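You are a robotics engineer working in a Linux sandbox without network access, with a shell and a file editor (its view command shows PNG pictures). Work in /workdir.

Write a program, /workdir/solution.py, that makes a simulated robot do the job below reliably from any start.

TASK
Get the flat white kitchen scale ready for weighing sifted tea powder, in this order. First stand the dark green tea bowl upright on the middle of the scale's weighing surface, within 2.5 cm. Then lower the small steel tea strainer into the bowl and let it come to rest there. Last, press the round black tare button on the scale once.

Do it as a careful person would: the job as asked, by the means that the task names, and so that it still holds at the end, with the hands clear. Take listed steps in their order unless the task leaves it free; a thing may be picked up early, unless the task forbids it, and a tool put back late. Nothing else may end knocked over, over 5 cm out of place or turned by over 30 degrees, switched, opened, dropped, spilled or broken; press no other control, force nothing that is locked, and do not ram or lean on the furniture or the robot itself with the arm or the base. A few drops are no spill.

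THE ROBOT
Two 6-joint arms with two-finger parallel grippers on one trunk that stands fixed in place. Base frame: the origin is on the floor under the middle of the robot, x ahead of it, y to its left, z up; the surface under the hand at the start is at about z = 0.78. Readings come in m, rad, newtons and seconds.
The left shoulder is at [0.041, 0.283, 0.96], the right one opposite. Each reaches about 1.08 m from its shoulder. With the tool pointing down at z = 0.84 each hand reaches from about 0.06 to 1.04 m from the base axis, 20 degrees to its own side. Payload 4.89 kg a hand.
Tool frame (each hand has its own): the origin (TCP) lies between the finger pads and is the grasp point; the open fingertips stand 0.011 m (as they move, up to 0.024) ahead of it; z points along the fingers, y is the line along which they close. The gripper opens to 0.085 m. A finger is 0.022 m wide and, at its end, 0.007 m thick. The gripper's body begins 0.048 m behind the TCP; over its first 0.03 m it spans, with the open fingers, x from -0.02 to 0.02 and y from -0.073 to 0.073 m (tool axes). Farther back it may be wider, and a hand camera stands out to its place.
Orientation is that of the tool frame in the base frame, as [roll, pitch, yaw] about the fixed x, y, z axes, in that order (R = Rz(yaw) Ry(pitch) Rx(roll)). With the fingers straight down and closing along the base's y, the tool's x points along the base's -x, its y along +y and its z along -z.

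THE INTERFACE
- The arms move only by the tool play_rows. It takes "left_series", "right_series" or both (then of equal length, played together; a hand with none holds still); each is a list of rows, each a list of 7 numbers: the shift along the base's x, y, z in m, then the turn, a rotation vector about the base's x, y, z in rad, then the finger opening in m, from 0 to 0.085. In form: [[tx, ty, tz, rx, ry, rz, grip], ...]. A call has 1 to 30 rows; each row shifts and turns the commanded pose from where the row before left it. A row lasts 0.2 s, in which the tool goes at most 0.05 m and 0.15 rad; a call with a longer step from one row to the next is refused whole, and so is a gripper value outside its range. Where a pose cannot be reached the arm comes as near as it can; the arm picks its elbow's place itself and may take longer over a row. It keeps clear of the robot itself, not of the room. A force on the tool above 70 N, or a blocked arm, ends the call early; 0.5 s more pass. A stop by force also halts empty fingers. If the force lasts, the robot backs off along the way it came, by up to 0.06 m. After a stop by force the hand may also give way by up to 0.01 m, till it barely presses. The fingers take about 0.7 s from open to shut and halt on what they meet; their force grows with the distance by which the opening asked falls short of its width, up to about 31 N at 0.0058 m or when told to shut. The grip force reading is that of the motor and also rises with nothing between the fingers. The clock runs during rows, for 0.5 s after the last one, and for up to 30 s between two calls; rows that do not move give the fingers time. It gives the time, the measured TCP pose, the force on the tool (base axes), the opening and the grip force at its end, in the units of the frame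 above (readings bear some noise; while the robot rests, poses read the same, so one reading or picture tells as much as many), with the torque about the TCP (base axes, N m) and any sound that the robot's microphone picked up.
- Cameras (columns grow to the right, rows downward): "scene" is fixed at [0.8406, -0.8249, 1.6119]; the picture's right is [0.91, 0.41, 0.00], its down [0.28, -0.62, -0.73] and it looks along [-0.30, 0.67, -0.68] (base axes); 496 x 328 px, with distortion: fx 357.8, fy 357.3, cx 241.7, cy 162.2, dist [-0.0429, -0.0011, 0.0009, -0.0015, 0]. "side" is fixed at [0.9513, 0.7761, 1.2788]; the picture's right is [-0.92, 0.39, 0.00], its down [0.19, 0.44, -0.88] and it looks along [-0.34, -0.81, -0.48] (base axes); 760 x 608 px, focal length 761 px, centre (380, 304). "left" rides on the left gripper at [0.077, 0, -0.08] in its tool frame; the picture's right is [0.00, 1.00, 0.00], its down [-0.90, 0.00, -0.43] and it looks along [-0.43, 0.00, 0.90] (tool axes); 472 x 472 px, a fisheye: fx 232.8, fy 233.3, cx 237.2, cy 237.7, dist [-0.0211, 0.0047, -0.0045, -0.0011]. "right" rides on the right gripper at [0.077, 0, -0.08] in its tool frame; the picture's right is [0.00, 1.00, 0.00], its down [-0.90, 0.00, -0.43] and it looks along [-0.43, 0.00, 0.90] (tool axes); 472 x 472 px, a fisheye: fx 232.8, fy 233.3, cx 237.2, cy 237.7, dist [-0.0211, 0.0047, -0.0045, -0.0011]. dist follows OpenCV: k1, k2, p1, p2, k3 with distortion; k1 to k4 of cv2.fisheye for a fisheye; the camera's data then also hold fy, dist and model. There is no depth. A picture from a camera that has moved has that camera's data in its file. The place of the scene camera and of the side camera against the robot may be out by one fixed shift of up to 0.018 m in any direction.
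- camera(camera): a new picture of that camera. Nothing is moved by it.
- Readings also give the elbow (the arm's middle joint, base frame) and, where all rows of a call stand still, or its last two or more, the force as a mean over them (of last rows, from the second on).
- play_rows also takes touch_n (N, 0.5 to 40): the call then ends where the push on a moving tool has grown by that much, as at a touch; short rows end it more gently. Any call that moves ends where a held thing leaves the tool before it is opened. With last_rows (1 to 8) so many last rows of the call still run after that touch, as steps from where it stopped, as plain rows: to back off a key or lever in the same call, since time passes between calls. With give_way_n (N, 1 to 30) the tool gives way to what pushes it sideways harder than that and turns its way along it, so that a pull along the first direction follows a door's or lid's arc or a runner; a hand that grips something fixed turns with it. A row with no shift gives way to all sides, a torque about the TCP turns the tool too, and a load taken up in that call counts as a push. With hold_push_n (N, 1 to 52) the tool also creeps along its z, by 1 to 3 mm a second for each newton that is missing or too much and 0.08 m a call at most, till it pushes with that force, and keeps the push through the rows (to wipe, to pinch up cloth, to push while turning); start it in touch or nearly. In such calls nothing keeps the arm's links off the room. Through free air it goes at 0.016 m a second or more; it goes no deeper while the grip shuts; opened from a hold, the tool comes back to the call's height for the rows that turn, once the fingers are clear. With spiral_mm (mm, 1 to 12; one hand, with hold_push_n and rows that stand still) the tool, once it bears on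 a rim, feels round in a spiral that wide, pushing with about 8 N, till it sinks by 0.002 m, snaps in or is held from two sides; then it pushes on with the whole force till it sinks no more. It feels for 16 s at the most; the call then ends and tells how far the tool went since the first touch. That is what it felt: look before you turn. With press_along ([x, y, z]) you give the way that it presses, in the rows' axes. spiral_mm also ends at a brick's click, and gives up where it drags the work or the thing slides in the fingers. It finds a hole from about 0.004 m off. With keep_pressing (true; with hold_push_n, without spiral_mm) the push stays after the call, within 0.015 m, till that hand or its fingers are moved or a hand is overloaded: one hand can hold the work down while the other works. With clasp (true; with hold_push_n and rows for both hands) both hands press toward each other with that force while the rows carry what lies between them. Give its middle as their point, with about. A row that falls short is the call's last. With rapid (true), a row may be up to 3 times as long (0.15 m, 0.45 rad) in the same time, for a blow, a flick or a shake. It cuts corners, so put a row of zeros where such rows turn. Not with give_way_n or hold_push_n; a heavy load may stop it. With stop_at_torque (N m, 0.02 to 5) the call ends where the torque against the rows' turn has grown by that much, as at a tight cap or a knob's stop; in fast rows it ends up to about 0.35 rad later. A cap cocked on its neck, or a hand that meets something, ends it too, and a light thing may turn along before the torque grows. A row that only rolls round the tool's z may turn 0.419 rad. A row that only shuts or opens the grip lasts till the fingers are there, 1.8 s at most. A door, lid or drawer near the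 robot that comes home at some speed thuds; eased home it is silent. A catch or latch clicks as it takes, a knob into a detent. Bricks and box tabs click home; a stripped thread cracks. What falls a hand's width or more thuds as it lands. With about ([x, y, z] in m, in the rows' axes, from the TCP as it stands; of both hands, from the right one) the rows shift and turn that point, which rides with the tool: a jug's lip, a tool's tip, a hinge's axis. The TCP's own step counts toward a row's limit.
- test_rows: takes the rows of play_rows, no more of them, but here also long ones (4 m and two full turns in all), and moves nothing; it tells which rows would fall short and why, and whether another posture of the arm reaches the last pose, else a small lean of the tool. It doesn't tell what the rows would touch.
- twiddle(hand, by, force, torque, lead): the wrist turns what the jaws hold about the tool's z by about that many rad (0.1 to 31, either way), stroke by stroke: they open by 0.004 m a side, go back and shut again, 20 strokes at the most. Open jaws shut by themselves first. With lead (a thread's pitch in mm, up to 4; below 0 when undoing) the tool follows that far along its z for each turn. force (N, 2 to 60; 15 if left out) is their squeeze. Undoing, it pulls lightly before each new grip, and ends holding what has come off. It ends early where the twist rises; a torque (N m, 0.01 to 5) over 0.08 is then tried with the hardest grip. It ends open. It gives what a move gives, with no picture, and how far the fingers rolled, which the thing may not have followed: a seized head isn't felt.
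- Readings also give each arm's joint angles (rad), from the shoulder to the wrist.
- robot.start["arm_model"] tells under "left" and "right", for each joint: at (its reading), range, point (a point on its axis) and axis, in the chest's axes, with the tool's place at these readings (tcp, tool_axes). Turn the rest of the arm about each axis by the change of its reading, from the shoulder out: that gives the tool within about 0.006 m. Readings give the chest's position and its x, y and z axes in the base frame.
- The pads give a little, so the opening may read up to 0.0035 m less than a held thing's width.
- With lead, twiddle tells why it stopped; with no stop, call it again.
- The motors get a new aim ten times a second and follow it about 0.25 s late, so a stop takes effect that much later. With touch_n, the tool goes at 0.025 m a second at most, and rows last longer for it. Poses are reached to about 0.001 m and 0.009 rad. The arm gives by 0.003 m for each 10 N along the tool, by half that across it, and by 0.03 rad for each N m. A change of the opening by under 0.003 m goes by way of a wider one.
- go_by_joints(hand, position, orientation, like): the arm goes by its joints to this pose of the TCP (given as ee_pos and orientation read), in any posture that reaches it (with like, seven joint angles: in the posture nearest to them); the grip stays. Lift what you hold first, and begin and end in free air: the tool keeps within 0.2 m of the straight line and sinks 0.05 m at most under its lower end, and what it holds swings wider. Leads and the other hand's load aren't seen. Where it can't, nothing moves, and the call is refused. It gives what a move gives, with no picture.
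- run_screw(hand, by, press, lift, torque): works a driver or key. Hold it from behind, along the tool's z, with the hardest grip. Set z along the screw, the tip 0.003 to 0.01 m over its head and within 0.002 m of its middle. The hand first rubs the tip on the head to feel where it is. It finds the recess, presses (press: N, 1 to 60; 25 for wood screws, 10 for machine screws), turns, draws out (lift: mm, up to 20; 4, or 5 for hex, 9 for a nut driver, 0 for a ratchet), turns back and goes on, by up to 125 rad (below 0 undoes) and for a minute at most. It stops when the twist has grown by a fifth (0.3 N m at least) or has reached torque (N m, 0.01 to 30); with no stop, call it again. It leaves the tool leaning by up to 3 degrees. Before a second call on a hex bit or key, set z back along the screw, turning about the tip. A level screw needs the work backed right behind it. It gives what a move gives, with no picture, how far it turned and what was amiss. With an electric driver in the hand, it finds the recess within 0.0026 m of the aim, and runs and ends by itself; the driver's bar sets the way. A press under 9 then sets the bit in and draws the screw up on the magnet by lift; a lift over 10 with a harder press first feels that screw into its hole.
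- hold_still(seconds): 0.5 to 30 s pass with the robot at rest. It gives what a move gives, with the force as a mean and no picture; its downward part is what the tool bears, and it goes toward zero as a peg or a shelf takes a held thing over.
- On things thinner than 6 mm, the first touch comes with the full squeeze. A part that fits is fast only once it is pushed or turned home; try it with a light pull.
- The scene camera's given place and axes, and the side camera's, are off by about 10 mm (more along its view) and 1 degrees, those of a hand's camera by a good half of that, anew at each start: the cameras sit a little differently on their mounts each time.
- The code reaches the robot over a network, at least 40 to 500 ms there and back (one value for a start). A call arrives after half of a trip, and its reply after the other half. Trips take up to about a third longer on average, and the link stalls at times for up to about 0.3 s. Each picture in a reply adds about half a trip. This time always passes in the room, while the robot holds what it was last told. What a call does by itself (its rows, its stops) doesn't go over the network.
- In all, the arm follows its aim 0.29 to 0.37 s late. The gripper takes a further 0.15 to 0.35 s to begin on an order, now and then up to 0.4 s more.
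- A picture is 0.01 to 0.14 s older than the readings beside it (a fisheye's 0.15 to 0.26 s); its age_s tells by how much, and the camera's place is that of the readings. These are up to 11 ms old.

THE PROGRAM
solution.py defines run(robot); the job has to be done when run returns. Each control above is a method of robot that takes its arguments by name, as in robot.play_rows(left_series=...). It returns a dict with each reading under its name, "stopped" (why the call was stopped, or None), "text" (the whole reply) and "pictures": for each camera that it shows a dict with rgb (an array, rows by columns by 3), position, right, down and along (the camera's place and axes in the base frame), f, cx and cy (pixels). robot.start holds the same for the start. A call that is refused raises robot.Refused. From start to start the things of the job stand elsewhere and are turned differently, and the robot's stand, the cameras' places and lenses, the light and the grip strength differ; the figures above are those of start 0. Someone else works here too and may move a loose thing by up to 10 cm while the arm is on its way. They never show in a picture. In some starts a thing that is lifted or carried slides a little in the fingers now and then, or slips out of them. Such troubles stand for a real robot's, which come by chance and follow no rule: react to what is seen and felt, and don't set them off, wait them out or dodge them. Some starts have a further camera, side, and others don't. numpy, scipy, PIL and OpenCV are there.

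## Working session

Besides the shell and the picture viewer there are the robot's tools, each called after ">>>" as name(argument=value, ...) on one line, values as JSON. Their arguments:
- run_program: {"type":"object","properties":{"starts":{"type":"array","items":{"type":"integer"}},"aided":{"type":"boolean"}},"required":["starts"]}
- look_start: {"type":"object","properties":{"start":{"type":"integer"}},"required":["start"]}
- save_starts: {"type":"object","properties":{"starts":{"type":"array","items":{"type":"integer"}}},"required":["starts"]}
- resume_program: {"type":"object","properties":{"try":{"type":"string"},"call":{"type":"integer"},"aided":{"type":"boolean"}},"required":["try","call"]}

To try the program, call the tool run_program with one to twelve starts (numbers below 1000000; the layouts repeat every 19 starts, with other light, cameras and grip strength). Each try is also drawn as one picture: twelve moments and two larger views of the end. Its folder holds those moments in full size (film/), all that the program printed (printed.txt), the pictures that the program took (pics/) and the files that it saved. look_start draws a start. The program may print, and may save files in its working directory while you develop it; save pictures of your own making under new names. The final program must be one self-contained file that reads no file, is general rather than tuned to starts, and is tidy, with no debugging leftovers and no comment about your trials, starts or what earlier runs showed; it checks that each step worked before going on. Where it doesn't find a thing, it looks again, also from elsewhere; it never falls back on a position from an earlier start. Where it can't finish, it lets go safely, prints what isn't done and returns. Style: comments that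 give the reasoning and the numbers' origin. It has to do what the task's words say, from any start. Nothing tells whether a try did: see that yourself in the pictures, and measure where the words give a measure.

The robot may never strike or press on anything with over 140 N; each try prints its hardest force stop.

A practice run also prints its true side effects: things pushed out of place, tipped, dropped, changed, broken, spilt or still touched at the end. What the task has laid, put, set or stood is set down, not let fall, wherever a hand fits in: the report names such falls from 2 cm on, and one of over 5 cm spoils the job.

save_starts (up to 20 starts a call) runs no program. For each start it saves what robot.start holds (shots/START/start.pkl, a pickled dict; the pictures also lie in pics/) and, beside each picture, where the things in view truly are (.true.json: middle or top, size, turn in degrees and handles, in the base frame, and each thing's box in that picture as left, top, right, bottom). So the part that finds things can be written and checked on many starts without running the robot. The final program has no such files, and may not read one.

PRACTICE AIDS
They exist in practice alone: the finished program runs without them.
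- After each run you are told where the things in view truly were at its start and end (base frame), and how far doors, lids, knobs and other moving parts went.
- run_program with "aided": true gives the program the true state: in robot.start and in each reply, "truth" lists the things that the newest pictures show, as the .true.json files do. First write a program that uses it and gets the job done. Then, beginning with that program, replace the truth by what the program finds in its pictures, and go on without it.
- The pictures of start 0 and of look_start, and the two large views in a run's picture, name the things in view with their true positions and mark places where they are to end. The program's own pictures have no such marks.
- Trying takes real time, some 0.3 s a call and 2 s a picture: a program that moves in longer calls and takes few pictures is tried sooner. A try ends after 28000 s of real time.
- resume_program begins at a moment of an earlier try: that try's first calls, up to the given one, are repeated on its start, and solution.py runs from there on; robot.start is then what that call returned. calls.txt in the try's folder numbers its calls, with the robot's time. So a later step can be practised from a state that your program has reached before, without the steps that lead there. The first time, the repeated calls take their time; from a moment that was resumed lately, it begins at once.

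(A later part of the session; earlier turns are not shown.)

```bash
cd /workdir && sed -n 420,830p src/main.py
```

```text
    over_dark = light[1:].max(0) < View.DARK
    over_white = (light[1:].min(0) > View.BRIGHT) & (warmth[1:].max(0) < 0.45)
    contrast = np.select([over_dark, over_white], [dip(-light) / 0.4, dip(light) / 0.15], dip(woodiness) / 0.12)
    return seen_mean(np.tanh(contrast), seen.min(0))


def ring_score(view, poses):
    return steel_score(view, poses, circle(RING_RADIUS, 36), circle(RING_RADIUS + 0.0035, 36))


def wire_scores(view, poses, start, end):
    """Scores of a stretch of the handle's left wire and of its mirror image."""
    wire, across = np.linspace(start, end, 16), np.array([0, 0.004, 0])
    return [steel_score(view, poses, line, line + across, line - across) for line in (wire, wire * [1, -1, 1])]


def strainer_score(view, poses):
    """The weakest part counts most: a dish has no handle, and a scratch is only one wire."""
    parts = [ring_score(view, poses),
             *wire_scores(view, poses, (-HANDLE_NECK, HANDLE_HALF, 0), (HANDLE_HALF - HANDLE_END, HANDLE_HALF, 0))]
    end, along = np.linspace([-HANDLE_END, -0.002, 0], [-HANDLE_END, 0.002, 0], 3), np.array([0.004, 0, 0])
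    return (0.25 * parts[0] + 0.25 * np.mean(parts, 0) + 0.45 * np.min(parts, 0)
            + 0.05 * steel_score(view, poses, end, end + along, end - along))


def held_strainer_score(view, poses):
    """The ring and the handle's first stretch; the fingers hide the rest.

    The bowl's rim below looks much like the ring, but only the ring is a smooth band round grainy mesh.
    """
    wires = wire_scores(view, poses, HANDLE_ROOT, (-HANDLE_NECK, HANDLE_HALF, 0))
    (mesh, _), (band, seen) = (view.read(place_all(poses, circle(share * RING_RADIUS, 24)), view.grain, view.usable)
                               for share in (0.85, 1))
    filled = seen_mean((mesh - band) / (mesh + band + View.SMOOTH), seen)
    return ring_score(view, poses) / 2 + filled / 3 + np.mean(wires, 0) / 6


def fit_strainer(view, guesses):
    """The strainer's whole pose near the best of some guesses, from a close picture.

    One picture tells little of the roll, so a small cost keeps that near the guess.
    """
    roll = guesses[0][5]
    return climb(lambda poses: strainer_score(view, poses) - 0.3 * (poses[:, 5] - roll) ** 2,
                 guesses, [0.002, 0.002, 0.003, 0.02, 0.05, 0.05], 16)


def find_strainer(view, scale):
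    """The strainer anywhere in the picture: on the table, deep in the bowl, hung level in the bowl
    by its lug and handle, or across the scale's edge."""
    best = Fit(0, Pose(*view.position))
    nudges = level_grid(np.zeros(3), 0.002, 0.002).reshape(-1, 3)
    for floor, height, slope, image in (
            (TABLE_Z, LYING_HEIGHT, LYING_SLOPE, view.woodiness),
            (SCALE_Z, SEATED_HEIGHT, SEATED_SLOPE, -view.light),
            (SCALE_Z, BOWL_HEIGHT, 0, -view.light),
            (SCALE_Z, LYING_HEIGHT, LYING_SLOPE + (SCALE_Z - TABLE_Z) / HANDLE_END, view.light)):
        # Glare and crockery are round too, so many spots are tried, and the best rings for a handle.
        spots = round_spots(view, image, floor + height, RING_RADIUS, RING_RADIUS + 0.005, 0.3, 24)
        rings = [climb(partial(ring_score, view), [Pose(*spot)], [0.002, 0.002, 0, 0, 0.1, 0.1], 4)
                 for spot in spots if can_rest_on(floor, spot, scale)]
        for _, ring in sorted(rings, reverse=True)[:6]:
            guesses = [(*place, yaw, slope, 0) for place in ring.position + nudges for yaw in np.radians(range(360))]
            best = max(best, climb(partial(strainer_score, view), guesses, [0.001, 0.001, 0, 0.015, 0, 0]))
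            if best.score > SURE + 0.2:
                return best
    return best


def fit_scale(view, guess):
    """The scale near a guess: a white rectangle with the black button in one corner."""
    white = view.light - 3 * np.abs(view.redness)

    def outline(margin):  # without the rounded corners
        length, width = SCALE_HALF
        ends = [(side * (length + margin), y * width, 0) for side in (1, -1) for y in np.linspace(-0.8, 0.8, 10)]
        flanks = [(x * length, side * (width + margin), 0) for side in (1, -1) for x in np.linspace(-0.85, 0.85, 13)]
        return np.array(ends + flanks)

    def score(poses, margin):
        (inner, seen_in), (outer, seen_out) = (view.read(place_all(poses, outline(m)), white, view.usable)
                                               for m in (-margin, margin))
        edge = seen_mean(np.tanh((inner - outer) / 0.8), seen_in * seen_out)
        return 0.75 * edge + 0.25 * button_score(view, poses)

    rough = climb(lambda poses: score(poses, 0.006), [guess], [0.006, 0.006, 0, 0.05, 0, 0])
    return climb(lambda poses: score(poses, 0.003), [rough.pose], [0.002, 0.002, 0, 0.02, 0, 0])


def button_score(view, poses):
    """How well the button shows as a dark spot, for poses of the scale."""
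    (button, seen), (beside, _) = (view.read(place_all(poses, BUTTON + circle(radius, 16)), view.light, view.usable)
                                   for radius in (0.007, 0.014))
    return seen_mean(np.tanh((beside - button) / 0.7), seen)


def find_scale(view):
    """The scale anywhere in the picture, at any turn."""
    step = 0.005
    grid = level_grid(at_height(view.position, SCALE_Z), 0.55, step)
    redness, light, usable = view.read(grid, view.redness, view.light, view.usable)
    pale = np.where((redness < 0.85 * View.WOOD_REDNESS) & (light > View.BRIGHT), usable, -usable)
    cells = level_grid(np.zeros(3), 0.16, step)
    matches = []
    for yaw in np.radians(np.arange(0, 180, 6)):
        beyond = (np.abs(cells @ Rotation.from_euler("z", yaw).as_matrix())[..., :2] - SCALE_HALF).max(-1)
        inside, border = (beyond < 0) & (beyond > -0.03), (beyond >= 0) & (beyond < 0.02)
        match = cv2.filter2D(pale, -1, inside / inside.sum() - border / border.sum(), borderType=cv2.BORDER_CONSTANT)
        matches.append((match.max(), *peaks(match, grid, 1, 3)[0], yaw))
    _, x, y, z, yaw = max(matches)
    return max(fit_scale(view, Pose(x, y, z, yaw - turn)) for turn in (0, np.pi))


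def display_shows_zero(view, scale):
    """A lone zero with its unit fills under half of the display; three digits fill most of it."""
    spots = np.array([[(x, y, 0) for y in np.linspace(-1, 1, 80) * DISPLAY_HALF[1]]
                      for x in np.linspace(-1, 1, 24) * DISPLAY_HALF[0]])
    light, = view.read((spots + DISPLAY) @ scale.rotation.as_matrix().T + scale.position, view.light)
    # Strokes are thin, which tells them from shadows.
    strokes = cv2.morphologyEx(light, cv2.MORPH_BLACKHAT, np.ones((9, 9), np.uint8))
    inked = np.flatnonzero((strokes > max(0.15, 0.5 * strokes.max())).sum(0) >= 2)
    return len(inked) > 0 and inked[-1] - inked[0] < 0.5 * light.shape[1]


def find_stack(views, centre):
    """Foot of the stack of clear cups near centre, or None.

    It is the one upright column that looks finely ribbed, and milky near its foot, from all sides.
    """
    grid = level_grid(at_height(centre, TABLE_Z), 0.32, 0.008)
    column = np.concatenate([z * UP + circle(min(0.02 + 0.2 * z, 0.044), 8) for z in np.linspace(0.02, 0.19, 9)])
    foot = np.concatenate([z * UP + circle(0.022 + 0.1 * z, 8) for z in np.linspace(0, 0.08, 4)])
    disc = cv2.getStructuringElement(cv2.MORPH_ELLIPSE, (7, 7))
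    scores = 1.0
    for view in views:
        # Closing then opening differs from the reverse order on fine patterns, but not on edges.
        grey = blur(np.log(view.rgb[..., 1:].mean(-1) + 40), 0.5)
        upper, lower = (cv2.morphologyEx(cv2.morphologyEx(grey, first, disc), second, disc) for first, second
                        in ((cv2.MORPH_CLOSE, cv2.MORPH_OPEN), (cv2.MORPH_OPEN, cv2.MORPH_CLOSE)))
        ribbed = np.tanh(np.maximum(upper - lower, 0) / 0.06)
        wood = (view.redness > View.WOOD_REDNESS) * (view.light > View.DARK) * view.usable
        wood_warmth = (blur(view.warmth * wood, 40) + 1e-6) / (blur(wood, 40) + 1e-6)
        milky = np.clip((1 - view.warmth / wood_warmth) / 0.35, 0, 1) * np.clip((view.light - View.DARK) / 0.4, 0, 1)
        for points, image, usual in ((column, ribbed, 0.25), (foot, milky, 0.4)):
            # Where a view shows little of the column, it counts as an ordinary part of the room.
            values, seen = view.read(grid[:, :, None] + points, image, view.usable)
            scores = scores * ((values * seen).mean(-1) + usual / 8) / (seen.mean(-1) + 1 / 8)
    # Twice what an ordinary part of the room scores.
    return peaks(scores, grid, 1, 3)[0] if scores.max() ** (1 / len(views)) > 0.2 else None


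# ---------------------------------------------------------------------------------------------
# One arm
# ---------------------------------------------------------------------------------------------

class Arm:
    # Lengths of a row of 0.2 s; the robot allows 0.05 m and 0.15 rad.
    BRISK, CARRYING, FEELING = 0.04, 0.02, 0.003
    TURN = 0.13
    MOST_ROWS = 30
    EMPTY = 0.002  # empty fingers shut to 0; the thinnest thing held, the bowl's wall, is 5 mm thick

    def __init__(self, robot, side):
        self.robot, self.side = robot, side
        self.axis = at_height(robot.start["arm_model"][side]["point"][0], TABLE_Z)  # of the first joint
        self.grip, self.holding = OPEN, False
        self.mount_score, self.mount_error = SURE, np.zeros(6)
        self.note(robot.start, np.pi)  # the wrist's range is centred on a yaw of about pi
        self.home = self.pose
        self.first_view = self.view_of(robot.start)

    def note(self, reply, yaw_near):
        """Take over a reply's readings. Each of them can show that the held thing is gone."""
        roll, pitch, yaw = reply[f"{self.side}_orientation"]
        self.pose = Pose(*reply[f"{self.side}_ee_pos"],
                         nearest_turn(yaw, yaw_near), -pitch, nearest_turn(roll - np.pi, 0))
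        self.opening = reply[f"{self.side}_width"]
        if self.holding and self.opening < self.EMPTY:
            self.holding = False
            raise Setback("it slipped out of the fingers")
        return reply

    def view_of(self, reply):
        picture = reply["pictures"][self.side]
        if self.opening > OPEN - 0.001 and self.mount_score < 0.9:  # until the pads have shown clearly
            score, error = find_mount_error(picture, self.pose)
            if score > self.mount_score:
                self.mount_score, self.mount_error = score, error
        view = View(picture, self.mount_error)
        view.hide_gripper(self.pose, self.opening)
        return view

    def look(self):
        return self.view_of(self.robot.camera(camera=self.side))

    def route(self, waypoints, step):
        """Poses from here through the waypoints, a row apart, with half rows to start and stop."""
        poses = np.array([self.pose, *waypoints])
        legs = np.diff(poses, axis=0)
        rows = np.maximum(np.linalg.norm(legs[:, :3], axis=1) / step, np.abs(legs[:, 3:]).sum(1) / self.TURN)
        reached = np.r_[0, np.cumsum(rows + 1e-6)]
        pace = np.r_[0, 0.5, np.ones(int(reached[-1])), 0.5]
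        wanted = np.cumsum(pace) / pace.sum() * reached[-1]
        return [Pose(*pose) for pose in zip(*(np.interp(wanted, reached, column) for column in poses.T))]

    def series(self, poses):
        rows = [[*(after.position - before.position), *(after.rotation * before.rotation.inv()).as_rotvec(), self.grip]
                for before, after in zip(poses, poses[1:])]
        return {f"{self.side}_series": np.array(rows).tolist()}

    def play(self, poses, **options):
        reply = self.robot.play_rows(**self.series(poses), **options)
        return self.note(reply, (poses[0].yaw + poses[-1].yaw) / 2)

    def can_reach(self, *waypoints):
        poses = self.route(waypoints, self.BRISK)
        picks = np.linspace(0, len(poses) - 1, min(len(poses), self.MOST_ROWS + 1)).round().astype(int)
        return "fall short" not in self.robot.test_rows(**self.series([poses[i] for i in picks]))["text"]

    def move(self, *waypoints, step=BRISK, touch_n=None):
        """Go through the waypoints. Tells whether a touch of touch_n ended the move early."""
        poses = self.route(waypoints, step)
        options = {"touch_n": touch_n} if touch_n else {}
        for first in range(0, len(poses) - 1, self.MOST_ROWS):
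            stopped = self.play(poses[first:first + self.MOST_ROWS + 1], **options)["stopped"]
            if stopped and "left the tool" in stopped:
                # This stop can come before the fingers have closed up, or a call after that. So they
                # get time to show the loss, and the move goes on if they don't.
                self.set_grip(self.grip)
                nearest = np.argmin([np.linalg.norm(np.subtract(pose, self.pose)) for pose in poses])
                return self.move(*poses[nearest:], step=step, touch_n=touch_n)
            if stopped and touch_n:
                return True
            if stopped:
                raise Setback(f"the arm was {stopped}")
        # Rows count from the commanded pose, so an arm that was bent by a load needs a second go.
        if np.linalg.norm(self.pose.position - waypoints[-1].position) > 0.004:
            self.play(self.route(waypoints[-1:], step), **options)
        if np.linalg.norm(self.pose.position - waypoints[-1].position) > 0.008:  # it is usually within 0.002
            raise Setback("the arm fell short")
        return False

    def rise_to(self, z):
        if self.pose.z < z - 0.01:
            self.move(self.pose._replace(z=z))

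    def travel(self, goal):
        """Take the empty hand to a pose: up over everything, across, and down."""
        if apart(self.pose, goal) < 2 * MOVED and abs(self.pose.yaw - goal.yaw) < 0.3:
            self.move(goal)
        else:
            self.move(*self.way_up(self.pose), *self.way_up(goal)[::-1], goal)

    def way_up(self, pose):
        """Straight up from a pose; a far hand draws in near the top, where its reach is less."""
        clear, *higher = (pose._replace(z=max(pose.z, z)) for z in (CLEAR_Z, TRAVEL_Z - 0.05, TRAVEL_Z))
        return [clear, *map(self.within_reach, higher)]

    def within_reach(self, pose):
        reach = np.sqrt(EASY_REACH**2 - (pose.z - TABLE_Z) ** 2)
        return pose.shifted(unit(at_height(self.axis - pose.position, 0)) * max(0, apart(pose, self.axis) - reach))

    def look_down_on(self, point, z=TRAVEL_Z):
        """A picture from above. The camera looks toward the fingers, so it stays a little short
        of the point, which then lies clear of them near the picture's middle."""
        self.grip = OPEN
        self.travel(self.within_reach(Pose(point[0] + CAMERA_OUT / 2, point[1], z, np.pi)))
        return self.look()

        self.grip = opening
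        self.play([self.pose] * 4)

    def grasp(self):
        self.set_grip(SHUT)
        if self.opening < self.EMPTY:
            raise Setback("the fingers missed it")
        self.holding = True

    def upward_force(self):
        return self.note(self.robot.hold_still(seconds=0.5), self.pose.yaw)[f"{self.side}_mean force"][2]

    def lower_until_borne(self, depth):
        """Lower the held thing by about depth, until something else bears it."""
        bottom = self.pose.shifted(-(depth + 0.015) * UP)  # the error of a height that is seen from above
        hanging = self.upward_force()
        # 2.5 N is four times the force reading's noise. The hand gives way after a touch, so it
        # goes on by single millimetres (about 2.5 N each) to prove that the support is there.
        while self.pose.z > bottom.z and self.move(bottom, step=self.FEELING, touch_n=2.5):
            for _ in range(4):
                if self.upward_force() - hanging > 1.0:
                    return
                self.move(self.pose.shifted(-0.001 * UP))
        raise Setback("nothing was felt under it")

    def release(self):
        """Open by 15 mm a side, which fits inside the bowl, and rise clear of the thing."""
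        self.holding = False
        self.set_grip(min(OPEN, self.opening + 0.03))
        self.move(self.pose.shifted(0.06 * UP), step=self.CARRYING)

    def back_off(self):
        """After a mishap: set down what is still held, and rise clear."""
        if self.holding:
            self.move(self.pose._replace(z=TABLE_Z + TIPS_SHUT), step=self.FEELING, touch_n=2.5)
            self.release()
        self.rise_to(CLEAR_Z)


# ---------------------------------------------------------------------------------------------
# Plans for the hands
# ---------------------------------------------------------------------------------------------

def rim_grip(rim_middle, yaw, side):
    """The tool's pose that pinches a level bowl's wall, to the left (1) or right (-1) of yaw."""
    position = rim_middle + WALL_RADIUS * heading(yaw + side * np.pi / 2) + (TIPS_SHUT - RIM_BITE) * UP
    return Pose(*position, yaw, 0, -side * WALL_FLARE)


def clutter_map(view, bowl, scale):
    """A function of places that gives 0 over bare table, 1 where it is taken or ends, and half
    where it does not show. The bowl's own place and the scale count as bare."""
    step = 0.005
    grid = level_grid(at_height((bowl.position + scale.position) / 2, TABLE_Z), 0.45, step)
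    warmth, light, seen = view.read(grid, view.warmth, view.light, view.usable)
    at_rim = view.position + (grid - view.position) * (view.position[2] - bowl.z) / (view.position[2] - TABLE_Z)
    own = (np.minimum(apart(grid, bowl), apart(at_rim, bowl)) < BOWL_RADIUS) | (beyond_scale(grid, scale) < 0.01)
    # Most of what is lit between the two is wood. Crockery has about half of its warmth.
    between = (apart(grid, grid.mean((0, 1))) < 0.2) & (light > View.DARK) & ~own
    pale = (warmth < 0.75 * np.median(warmth[between])) & ~own
    taken = ndimage.binary_opening(pale, np.ones((7, 7)))  # a lamp's glare is under 35 mm across
    plan = np.where(seen > 0.5, taken, 0.5 * ~own).astype(np.float32)
    return lambda places: sample(plan, (places - grid[0, 0])[..., 1::-1] / step)


def bowl_plans(view, bowl, scale, stack, arm):
    """Ways to take the bowl to the pan, best first: (the side gripped, the tool's poses on the way).

    The bowl and the hand keep off the stack, and as far as they can over bare table, so that a bowl
    that slips hits nothing. A way costs its length; a stretch over clutter counts thirtyfold.
    """
    z = max(TABLE_Z + BOWL_HEIGHT + BOWL_LIFT, bowl.z + BOWL_LIFT / 2)
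    start, pan = at_height(bowl, z), at_height(scale.place(PAN), z)
    # The stack widens upward, so a bowl right beside it draws away as it rises.
    start += unit(at_height(start - stack, 0)) * max(0, BOWL_RADIUS + STACK_RADIUS + STACK_GAP - apart(start, stack))
    # The straight line, bowed by up to 0.3 of its length and S-shaped by half of that.
    share = np.linspace(0, 1, 25)
    bends = np.array(list(product(np.linspace(-0.3, 0.3, 13), np.linspace(-0.15, 0.15, 7))))
    aside = bends @ np.sin(np.outer([np.pi, 2 * np.pi], share))
    ways = start + np.outer(share, pan - start) + aside[..., None] * np.cross(UP, pan - start)
    lengths = apart(ways[:, 1:], ways[:, :-1]).sum(1)
    footprint = np.r_[circle(0.5 * BOWL_RADIUS, 8), circle(BOWL_RADIUS, 12)]
    # Near the scale, the bowl keeps within its length and the hand turns its camera to the display:
    # both stay off what stands behind it.
    turned = np.interp(share, [max(0, 1 - 2 * SCALE_HALF[1] / (lengths.min() + 1e-6)), 1], [0, 1])
    behind = turned * np.maximum(0, (ways - scale.position) @ heading(scale.yaw) + BOWL_RADIUS - SCALE_HALF[0])
    clutter = clutter_map(view, bowl, scale)
    plans = []
    for yaw, side in product(np.radians(range(60, 301, 15)), (1, -1)):
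        yaws = yaw + turned * (nearest_turn(scale.yaw + np.pi, np.pi) - yaw)
        to_wall = heading(yaws + side * np.pi / 2)
        tools = ways + WALL_RADIUS * to_wall
        # From above, the hand is four discs: the wrist, the two knuckles and the camera.
        discs = ((0, 0.05), (0.045 * to_wall, 0.03), (-0.045 * to_wall, 0.03), (CAMERA_OUT * heading(yaws), 0.04))
        hand_gaps = np.min([apart(tools + offset, stack) - radius for offset, radius in discs], 0) - STACK_RADIUS
        gaps = np.minimum(hand_gaps, apart(ways, stack) - BOWL_RADIUS - STACK_RADIUS)
        crowding = np.maximum(0, 2.5 - gaps / STACK_GAP) ** 2
        # A bowl that slips swings a little toward the hand, where the outer finger needs room too.
        under = clutter((ways + 0.015 * to_wall)[:, :, None] + footprint).mean((1, 2))
        beside = clutter(bowl.position + 0.09 * to_wall[0] + footprint / 3).mean()
        costs = lengths * (1 + 30 * under + 10 * crowding.mean(1)) + 20 * behind.max(1)
        costs += beside + 0.15 * abs(yaw - np.pi)
        possible = (hand_gaps > STACK_GAP).all(1) & (apart(tools, arm.axis) < EASY_REACH + 0.005).all(1)
        if possible.any():
            best = np.where(possible, costs, np.inf).argmin()
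            plans.append((costs[best], side, [rim_grip(*step, side) for step in zip(ways[best], yaws)]))
    return [plan[1:] for plan in sorted(plans)]


def handle_grip(handle, yaw, slope, roll):
    """The tool's pose with the fingertips 9 mm past a point of the handle, but 2.5 mm over the table."""
    tool = Pose(0, 0, 0, yaw, slope, roll)
    fingers = tool.tool_rotation.apply(UP)
    # A leaning hand's lowest corner: the pads are 22 mm wide, and 32 mm across when they hold.
    corner = 0.011 * abs(np.sin(slope)) + 0.016 * abs(np.sin(roll))
    past = min(0.009, (handle[2] - TABLE_Z - 0.0025 - corner) / -fingers[2])
    return tool.shifted(handle + (past - TIPS_SHUT) * fingers)


def handle_grips(strainer, hold, arm):
    """Grips at hold from the ring's middle, best first, all with the camera over the basket.

    Close to its shoulder the arm gets down to the table only if the wrist leans outward. Where
    the wrist's range ends, the hand comes in a little askew and the pads turn the light handle.
    """
    handle = strainer.place([-hold, 0, 0])
    outward = np.arctan2(handle[1] - arm.axis[1], handle[0] - arm.axis[0])
    choices = product(np.radians([0, 6, 11, 16, 21]), np.radians([0, 7, -7, 14, -14]), (0, 1, -1))
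    for lean, askew, turns in sorted(choices, key=lambda choice: choice[0] + 2 * abs(choice[1])):
        yaw = nearest_turn(strainer.yaw, np.pi + outward) + askew + 2 * np.pi * turns
        if abs(yaw - np.pi - outward) < np.pi + 0.8:  # the wrist sits up to 0.8 rad off the arm's line
            yield handle_grip(handle, yaw, -lean * np.cos(outward - yaw), -lean * np.sin(outward - yaw))


# ---------------------------------------------------------------------------------------------
# The job
# ---------------------------------------------------------------------------------------------

class Job:
    def __init__(self, robot):
```

```bash
cd /workdir && sed -n 830,1234p src/main.py
```

```text
    def __init__(self, robot):
        self.left, self.right = Arm(robot, "left"), Arm(robot, "right")
        self.scale = self.bowl = self.strainer = None  # as last seen or held
        self.stack = np.zeros(3)  # out of the way until it is seen
        self.bowl_view = None  # the latest look down on the bowl
        self.bowl_watch = None  # how the waiting left hand sees the bowl on the scale
        self.held_at = None  # the right hand's pose to which self.strainer belongs while it is held
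        self.droop = 0.0  # how far the strainer has swivelled down since the fingers shut on it

    def search(self, name, arm, find, enough, last_place, nearer_z=None):
        """Look down on a thing: first where it was, then all over the arm's side of the table.

        A doubtful fit close to where it was is also looked at from the height nearer_z.
        """
        side = np.sign(arm.axis[1])
        posts = [(x, side * y) for x, y in product((0.42, 0.72), (0.08, 0.33, 0.58))]
        for post in [last_place, *sorted(posts, key=lambda post: apart(post, last_place))]:
            for _ in range(3):  # what shows only from the side is looked at from above as well
                view = arm.look_down_on(post)
                fit = find(view)
                if fit.score < LIKELY or apart(fit.pose, post) < 0.12 or fit.pose.y * side < -0.1:
                    break
                post = fit.pose
            if nearer_z and LIKELY < fit.score < enough and apart(fit.pose, last_place) < 0.15:
                view = arm.look_down_on(fit.pose, nearer_z)
                fit = find(view)
            if fit.score > enough:
                return fit.pose, view
        raise Unfinished(f"the {name} was not found")

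    def repeat(self, name, arm, is_in_place, put_in_place):
        """Look, and try again, until a thing has been set down and is seen to be in its place."""
        set_down = False  # what has only fallen into place is taken up again
        for _ in range(ATTEMPTS):
            try:
                if is_in_place() and set_down:
                    return
                set_down = False
                put_in_place()
                set_down = True
            except Setback as why:
                print(f"Trying the {name} again: {why}.")
                self.make_safe(arm)
        if not is_in_place():
            raise Unfinished(f"the {name} is not in place after {ATTEMPTS} attempts")

    @staticmethod
    def make_safe(arm):
        for _ in range(2):  # the thing may yet slip out while it is being set down
            try:
                return arm.back_off()
            except (Setback, arm.robot.Refused) as why:
                print(f"While the {arm.side} hand backed off, {why}.")

    def update_scale(self, view):
        """Follow the scale, which is loose too. Tells whether it shows."""
        fit = fit_scale(view, self.scale)
        if fit.score < SURE + 0.15:  # moved along its length, it would still match on both flanks
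            fit = max(fit, find_scale(view))
        if fit.score > SURE:
            self.scale = fit.pose
        return fit.score > SURE

    def update_bowl_and_scale(self, view):
        self.update_scale(view)
        score, bowl = find_bowl(view, self.scale)
        if score > SURE:
            self.bowl = bowl

    def bowl_offset(self):
        return apart(self.bowl, self.scale.place(PAN))

    def require_bowl_on_pan(self):
        if self.bowl_offset() > PAN_LIMIT:
            raise Unfinished("the bowl has left the middle of the scale")

    def survey(self):
        """Find the scale, choose where to look first for the rest, and make room for the left hand."""
        score, self.scale = find_scale(self.right.first_view)
        if score < SURE:
            self.scale, _ = self.search("scale", self.right, find_scale, SURE, self.right.home)
        score, bowl = find_bowl(self.left.first_view, self.scale)
        self.bowl = bowl if score > SURE else Pose(self.scale.x + 0.1, self.left.axis[1], TABLE_Z)
        self.strainer = Pose(0.4, min(self.scale.y - 0.3, -0.33), TABLE_Z)  # amid the right arm's side
        score, strainer = find_strainer(self.right.look_down_on(self.strainer), self.scale)
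        if score > LIKELY:
            self.strainer = strainer

    # Step 1: the bowl

    def stand_bowl(self):
        self.repeat("bowl", self.left, self.bowl_is_on_pan, self.move_bowl)
        # The left hand waits to the side, from where its camera can tell if the bowl is disturbed.
        self.bowl_watch = find_bowl(self.left.look_down_on(self.bowl.position + [0, 0.33, 0]), self.scale)

    def bowl_is_on_pan(self):
        self.bowl, self.bowl_view = self.search("bowl", self.left, partial(find_bowl, scale=self.scale),
                                                BOWL_FOUND, self.bowl)
        if beyond_scale(self.bowl, self.scale) > 0:
            return False
        return self.update_scale(self.bowl_view) and self.bowl_offset() < PAN_AIM

    def move_bowl(self):
        arm = self.left
        stack = find_stack([self.left.first_view, self.right.first_view, self.bowl_view],
                           (self.bowl.position + self.scale.position) / 2)
        self.stack = self.stack if stack is None else stack
        for side, way in bowl_plans(self.bowl_view, self.bowl, self.scale, self.stack, arm):
            hover = rim_grip(self.bowl.position, way[0].yaw, side).shifted(0.08 * UP)
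            if arm.can_reach(*arm.way_up(hover)[::-1], hover.shifted(-0.08 * UP), *way, *arm.way_up(way[-1])):
                break
        else:
            raise Unfinished("no free side of the bowl is in reach")
        arm.travel(hover)
        self.grip_bowl(hover.yaw, side)
        try:
            arm.move(arm.pose.shifted(0.015 * UP), way[0], step=Arm.CARRYING / 2)
            self.see_held_bowl(arm.look(), side)
            sag = max(0, way[0].z - self.bowl.z - 0.005)  # if it has slid down, the hand goes higher
            arm.move(*(tool.shifted(sag * UP) for tool in way), step=Arm.CARRYING)
            self.set_bowl_down(side)
        finally:  # whether set down or lost, it is to be looked for under the hand
            self.bowl = self.bowl_under_hand(side)

    def grip_bowl(self, yaw, side):
        arm = self.left
        view = arm.look()
        standing = find_bowl(view, self.scale)
        tilted = fit_bowl(view, standing.pose, loose=True)  # it may have come down on something's edge
        score, bowl = tilted if tilted.score > standing.score + 0.2 else standing
        moved = apart(bowl, self.bowl) > MOVED
        if score > SURE:
            self.bowl = bowl
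        if moved or score <= SURE:
            raise Setback("it is no longer where it was")
        to_wall = WALL_RADIUS * heading(yaw + side * np.pi / 2)
        grip = rim_grip(bowl.place(to_wall) - to_wall, yaw, side)
        grip = grip._replace(z=max(grip.z, TABLE_Z + TIPS_SHUT + 0.012))  # on the low side of a tilted bowl
        arm.grip = 0.05  # 22 mm of play on each side, and the inner finger clears the curved bottom
        arm.move(grip._replace(z=max(grip.z, bowl.z) + TIPS_SHUT + 0.012))
        self.confirm_bowl()
        if arm.move(grip, step=Arm.FEELING, touch_n=3):
            raise Setback("a finger met something on the way down")
        self.confirm_bowl()
        arm.grasp()

    def confirm_bowl(self):
        score, bowl = fit_bowl(self.left.look(), self.bowl)
        if score < SURE or apart(bowl, self.bowl) > MOVED:
            raise Setback("it is no longer where it was")

    def bowl_under_hand(self, side):
        tool = self.left.pose
        return Pose(*(tool.position - rim_grip(np.zeros(3), tool.yaw, side).position))

    def see_held_bowl(self, view, side):
        self.bowl = self.bowl_under_hand(side)
        score, bowl = fit_held(partial(bowl_score, view), self.bowl, self.left.pose, BOWL_PLAY)
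        if score > SURE:
            self.bowl = bowl

    def set_bowl_down(self, side):
        """Bowl and scale show in one picture here, so the camera's error largely cancels."""
        arm = self.left
        view = arm.look()
        if not self.update_scale(view):
            raise Setback("the scale does not show under it")
        self.see_held_bowl(view, side)
        middle = self.bowl.place(-BOWL_HEIGHT / 2 * UP)  # a tilted bowl rocks upright about here
        arm.move(arm.pose.shifted(at_height(self.scale.place(PAN) - middle, 0)), step=Arm.CARRYING)
        arm.lower_until_borne(arm.pose.z - (SCALE_Z + BOWL_HEIGHT))
        arm.release()

    def bowl_was_disturbed(self):
        if self.bowl_watch.score < LIKELY:
            return False
        return apart(find_bowl(self.left.look(), self.scale).pose, self.bowl_watch.pose) > PAN_LIMIT - PAN_AIM

    # Step 2: the strainer

    def seat_strainer(self):
        self.repeat("strainer", self.right, self.strainer_is_seated, self.move_strainer)

    def strainer_is_seated(self):
        find = partial(find_strainer, scale=self.scale)
        score = 0
        if beyond_scale(self.strainer, self.scale) < 0:
            # Against the bowl and the white scale the thin wires show only from nearby.
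            yaw = self.right.pose.yaw
            self.right.grip = OPEN
            self.right.move(Pose(*(self.bowl.position - HANDLE_GRIP * heading(yaw) + 0.09 * UP), yaw))
            view = self.right.look()
            score, strainer = find(view)
        if score < STRAINER_FOUND:
            strainer, view = self.search("strainer", self.right, find, STRAINER_FOUND, self.strainer, CLEAR_Z + 0.03)
        self.strainer = strainer
        if beyond_scale(self.strainer, self.scale) > 0:
            return False
        self.update_bowl_and_scale(view)
        return apart(self.strainer, self.bowl) < WALL_RADIUS - RING_RADIUS  # the whole ring is inside

    def move_strainer(self):
        # A clear plastic glove that hardly shows lies alongside the scale, and fingers that shut close
        # to the table would catch it. A strainer that has come down there, or a finger's reach short
        # of there, is first fetched by its neck and laid on the bare table.
        handle = self.strainer.place([-HANDLE_GRIP, 0, 0])
        alongside = (handle - self.scale.position) @ heading(self.lengthwise()) > -SCALE_HALF[0] - 0.06
        if alongside and beyond_scale(self.strainer, self.scale) > 0:
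            self.carry_strainer(NECK_GRIP, self.take_strainer_to_corner, TABLE_Z + LYING_HEIGHT)
        self.carry_strainer(HANDLE_GRIP, self.take_strainer_to_bowl, SCALE_Z + SEATED_HEIGHT)

    def carry_strainer(self, hold, take_there, ring_z):
        """Pick it up at hold from the ring's middle, take it away, and set it down with the ring near ring_z."""
        arm = self.right
        self.grip_strainer(hold)
        self.held_at, self.droop = arm.pose, 0.0
        try:
            arm.move(arm.pose.shifted(STRAINER_LIFT * UP), step=Arm.CARRYING / 2)
            self.see_held_strainer()
            take_there()
            arm.lower_until_borne(self.strainer.z - ring_z)
        finally:
            self.follow_hand()
        arm.release()

    def hover_over_handle(self, hold):
        """Follow the strainer until it is seen to lie where the hand aims. Returns the grip."""
        arm = self.right
        for _ in range(4):
            for grip in handle_grips(self.strainer, hold, arm):
                hover = drawn_back(grip, 0.08)
                if arm.can_reach(*arm.way_up(hover)[::-1], hover, drawn_back(grip, -0.01)):  # 10 mm to spare
                    break
            else:
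                raise Unfinished("the strainer's handle is out of reach")
            arm.travel(hover)
            view = arm.look()
            score, strainer = fit_strainer(view, [find_strainer(view, self.scale).pose, self.strainer])
            if score < LIKELY:
                break
            aimed, self.strainer = self.strainer, strainer
            turned = nearest_turn(strainer.yaw - aimed.yaw, 0)
            if apart(strainer, aimed) < MOVED and abs(turned) < MOVED / HANDLE_END:
                return handle_grip(strainer.place([-hold, 0, 0]), grip.yaw + turned, grip.slope, grip.roll)
            if score < STRAINER_FOUND:
                self.strainer = aimed
                break
        raise Setback("it is no longer where it was")

    def grip_strainer(self, hold):
        arm = self.right
        grip = self.hover_over_handle(hold)
        arm.grip = 0.04  # 11 mm of play on each side of the handle
        arm.move(drawn_back(grip, 0.045))  # the tips are still over the basket's highest point
        score, strainer = fit_strainer(arm.look(), [self.strainer])
        if score < LIKELY or apart(strainer, self.strainer) > MOVED / 2:
            raise Setback("it is no longer where it was")
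        if arm.move(grip, step=Arm.FEELING, touch_n=3):
            if arm.pose.z > grip.z + 0.007:
                raise Setback("a finger met something on the way down")
            arm.move(arm.pose.shifted(0.002 * UP))  # off the table, as the tips advance when they shut
        arm.grasp()

    def follow_hand(self):
        self.strainer, self.held_at = self.strainer.carried(self.held_at, self.right.pose), self.right.pose

    def see_held_strainer(self):
        """Measure how the strainer sits in the fingers, where it can slide and swivel. Returns the view."""
        view = self.right.look()
        self.follow_hand()
        score, strainer = fit_held(partial(held_strainer_score, view), self.strainer, self.held_at, STRAINER_PLAY)
        if score < LIKELY:
            raise Setback("it does not sit properly in the fingers")
        self.droop += self.strainer.slope - strainer.slope
        self.strainer = strainer
        return view

    def tool_for_ring(self, place, yaw):
        """The tool's pose that holds the ring over the rim's height at a place, sloped as it will lie."""
        tool = self.right.pose
        # It is held 4 degrees steeper than it will lie, so that the basket lands first: a handle
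        # pressed on the rim would lever it up. Past 34 degrees the camera would dip to the rim.
        slope = max(SEATED_SLOPE - np.radians(4), self.strainer.slope - tool.slope - np.radians(34))
        wanted = Pose(*at_height(place, self.bowl.z + RING_OVER_RIM), yaw, slope, 0)
        return tool.carried(self.strainer._replace(yaw=nearest_turn(self.strainer.yaw, tool.yaw)), wanted)

    def lengthwise(self):
        """The heading of the scale's long axis, away from the robot."""
        return nearest_turn(2 * self.scale.yaw, 0) / 2

    def tool_beside_bowl(self, yaw):
        """The ring comes in over the scale's flank, 6 cm from the button, which it must not hit if it slips."""
        entry = heading(self.lengthwise() + np.radians(60))
        return self.tool_for_ring(self.bowl.position - 2 * BOWL_RADIUS * entry, yaw)

    def take_strainer_to_corner(self):
        """Low over the table, to a hand's width short of the scale's near right corner."""
        arm, lengthwise = self.right, self.lengthwise()
        corner = self.scale._replace(yaw=lengthwise).place([*(-SCALE_HALF - [0.09, 0.05]), 0])
        raised = arm.pose.shifted(max(0, TABLE_Z + LYING_HEIGHT + STRAINER_LIFT - self.strainer.z) * UP)
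        for yaw in lengthwise + np.radians([45, 55, 70, 90]):  # the handle trails as far as the wrist allows
            x, y, _ = corner - HANDLE_GRIP * heading(yaw)
            at_corner = raised._replace(x=x, y=y, yaw=yaw)
            if arm.can_reach(*(tool._replace(yaw=yaw - 0.1) for tool in (at_corner, self.tool_beside_bowl(yaw)))):
                break
        arm.move(raised, at_corner, step=Arm.CARRYING)

    def take_strainer_beside_bowl(self):
        self.take_strainer_to_corner()
        if self.bowl_was_disturbed():
            print("The bowl has been moved; it is put back first.")
            self.stand_bowl()
        self.see_held_strainer()
        if self.droop > np.radians(20):  # twice the fit's error; here it can still be laid down safely
            raise Setback("it has slid in the fingers")
        self.right.move(self.tool_beside_bowl(self.right.pose.yaw), step=Arm.CARRYING)
        self.see_held_strainer()

    def take_strainer_to_bowl(self):
        if beyond_scale(self.strainer, self.scale) > 0:
            self.take_strainer_beside_bowl()
        else:  # from the scale or out of the bowl, it first rises past the rim
            rise = self.bowl.z + RING_OVER_RIM - self.strainer.z
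            self.right.move(self.right.pose.shifted(rise * UP), step=Arm.CARRYING)
        if not self.hang_strainer_over_bowl():  # it draws back, which lets the left hand see to the bowl
            self.take_strainer_beside_bowl()
            self.hang_strainer_over_bowl()

    def hang_strainer_over_bowl(self):
        """Hold the ring over the bowl's middle, with the handle across the scale's right flank and so
        clear of the button. Tells whether the bowl shows under it."""
        yaw = self.lengthwise() + np.pi / 2
        for _ in range(3):  # until it is seen to hang there
            self.right.move(self.tool_for_ring(self.bowl, yaw), step=Arm.CARRYING)
            view = self.see_held_strainer()
            if apart(self.strainer, self.bowl) < 0.003:
                break
        score, bowl = fit_bowl(view, self.bowl)
        return score > SURE and apart(bowl, self.bowl) < PAN_AIM

    # Step 3: the button

    def press_tare(self):
        self.require_bowl_on_pan()
        # A further, firmer press follows only if there was no click and the weight still shows.
        for force in (6, 10, 15):
            self.look_at_button()
            clicked = self.push_button(force)
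            zero = display_shows_zero(self.look_at_button(), self.scale)
            if clicked and not zero:
                print("The tare button clicked, but the display is not seen to show zero.")
            if clicked or zero:
                return
        raise Unfinished("the tare button does not respond")

    def look_at_button(self):
        """From 0.1 m over the button, with the camera on the side away from the bowl."""
        arm = self.right
        arm.grip = OPEN
        for _ in range(ATTEMPTS):
            button = self.scale.place(BUTTON)
            arm.travel(Pose(*(button + 0.1 * UP), nearest_turn(self.scale.yaw + np.pi, np.pi)))
            view = arm.look()
            score, scale = climb(lambda poses: button_score(view, poses), [self.scale], [0.003, 0.003, 0, 0, 0, 0])
            if score > SURE + 0.2:  # a plain edge would give half
                self.scale = scale
                return view
            self.scale, _ = self.search("scale", arm, find_scale, SURE, self.scale)
        raise Unfinished("the tare button was not found")

    def push_button(self, force):
        """One stroke with shut fingers, 1 mm a row, that backs off in the same call."""
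        arm = self.right
        arm.set_grip(SHUT)
        start = Pose(*(self.scale.place(BUTTON) + (TIPS_SHUT + 0.012) * UP), arm.pose.yaw)
        arm.move(start, step=Arm.CARRYING)
        depths = [*np.linspace(0, 0.022, 23), 0.012, 0.002]
        reply = arm.play([start.shifted(-depth * UP) for depth in depths], touch_n=force, last_rows=2)
        return "click" in str(reply.get("heard"))

    def stand_clear(self):
        """Raise the hand, and see from there that the bowl has stayed where it was put."""
        self.right.rise_to(TRAVEL_Z)
        self.update_bowl_and_scale(self.right.look())
        self.require_bowl_on_pan()


def run(robot):
    job = Job(robot)
    to_do = {"stand the bowl on the scale": job.stand_bowl,
             "rest the strainer in the bowl": job.seat_strainer,
             "press the tare button": job.press_tare,
             "leave everything in place with the hands clear": job.stand_clear}
    try:
        job.survey()
        for name, step in list(to_do.items()):
            step()
            del to_do[name]
    except (Unfinished, Setback, robot.Refused) as why:
        for arm in (job.left, job.right):
            job.make_safe(arm)
        print(f"Stopped, because {why}. Not done: {', '.join(to_do)}.")
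    else:
        print(f"Done: the bowl stands {1000 * job.bowl_offset():.0f} mm from the middle of the scale, "
              "the strainer rests in it, and tare is pressed.")
```

```bash
cd /workdir && cp src/main.py solution.py && cp src/main.py src/main_018.py && python3 -m py_compile solution.py && python3 -m pyflakes solution.py 2>/dev/null; grep -n "open(\|imread\|truth\|pickle\|imwrite" solution.py; echo ok
```

```text
ok
```

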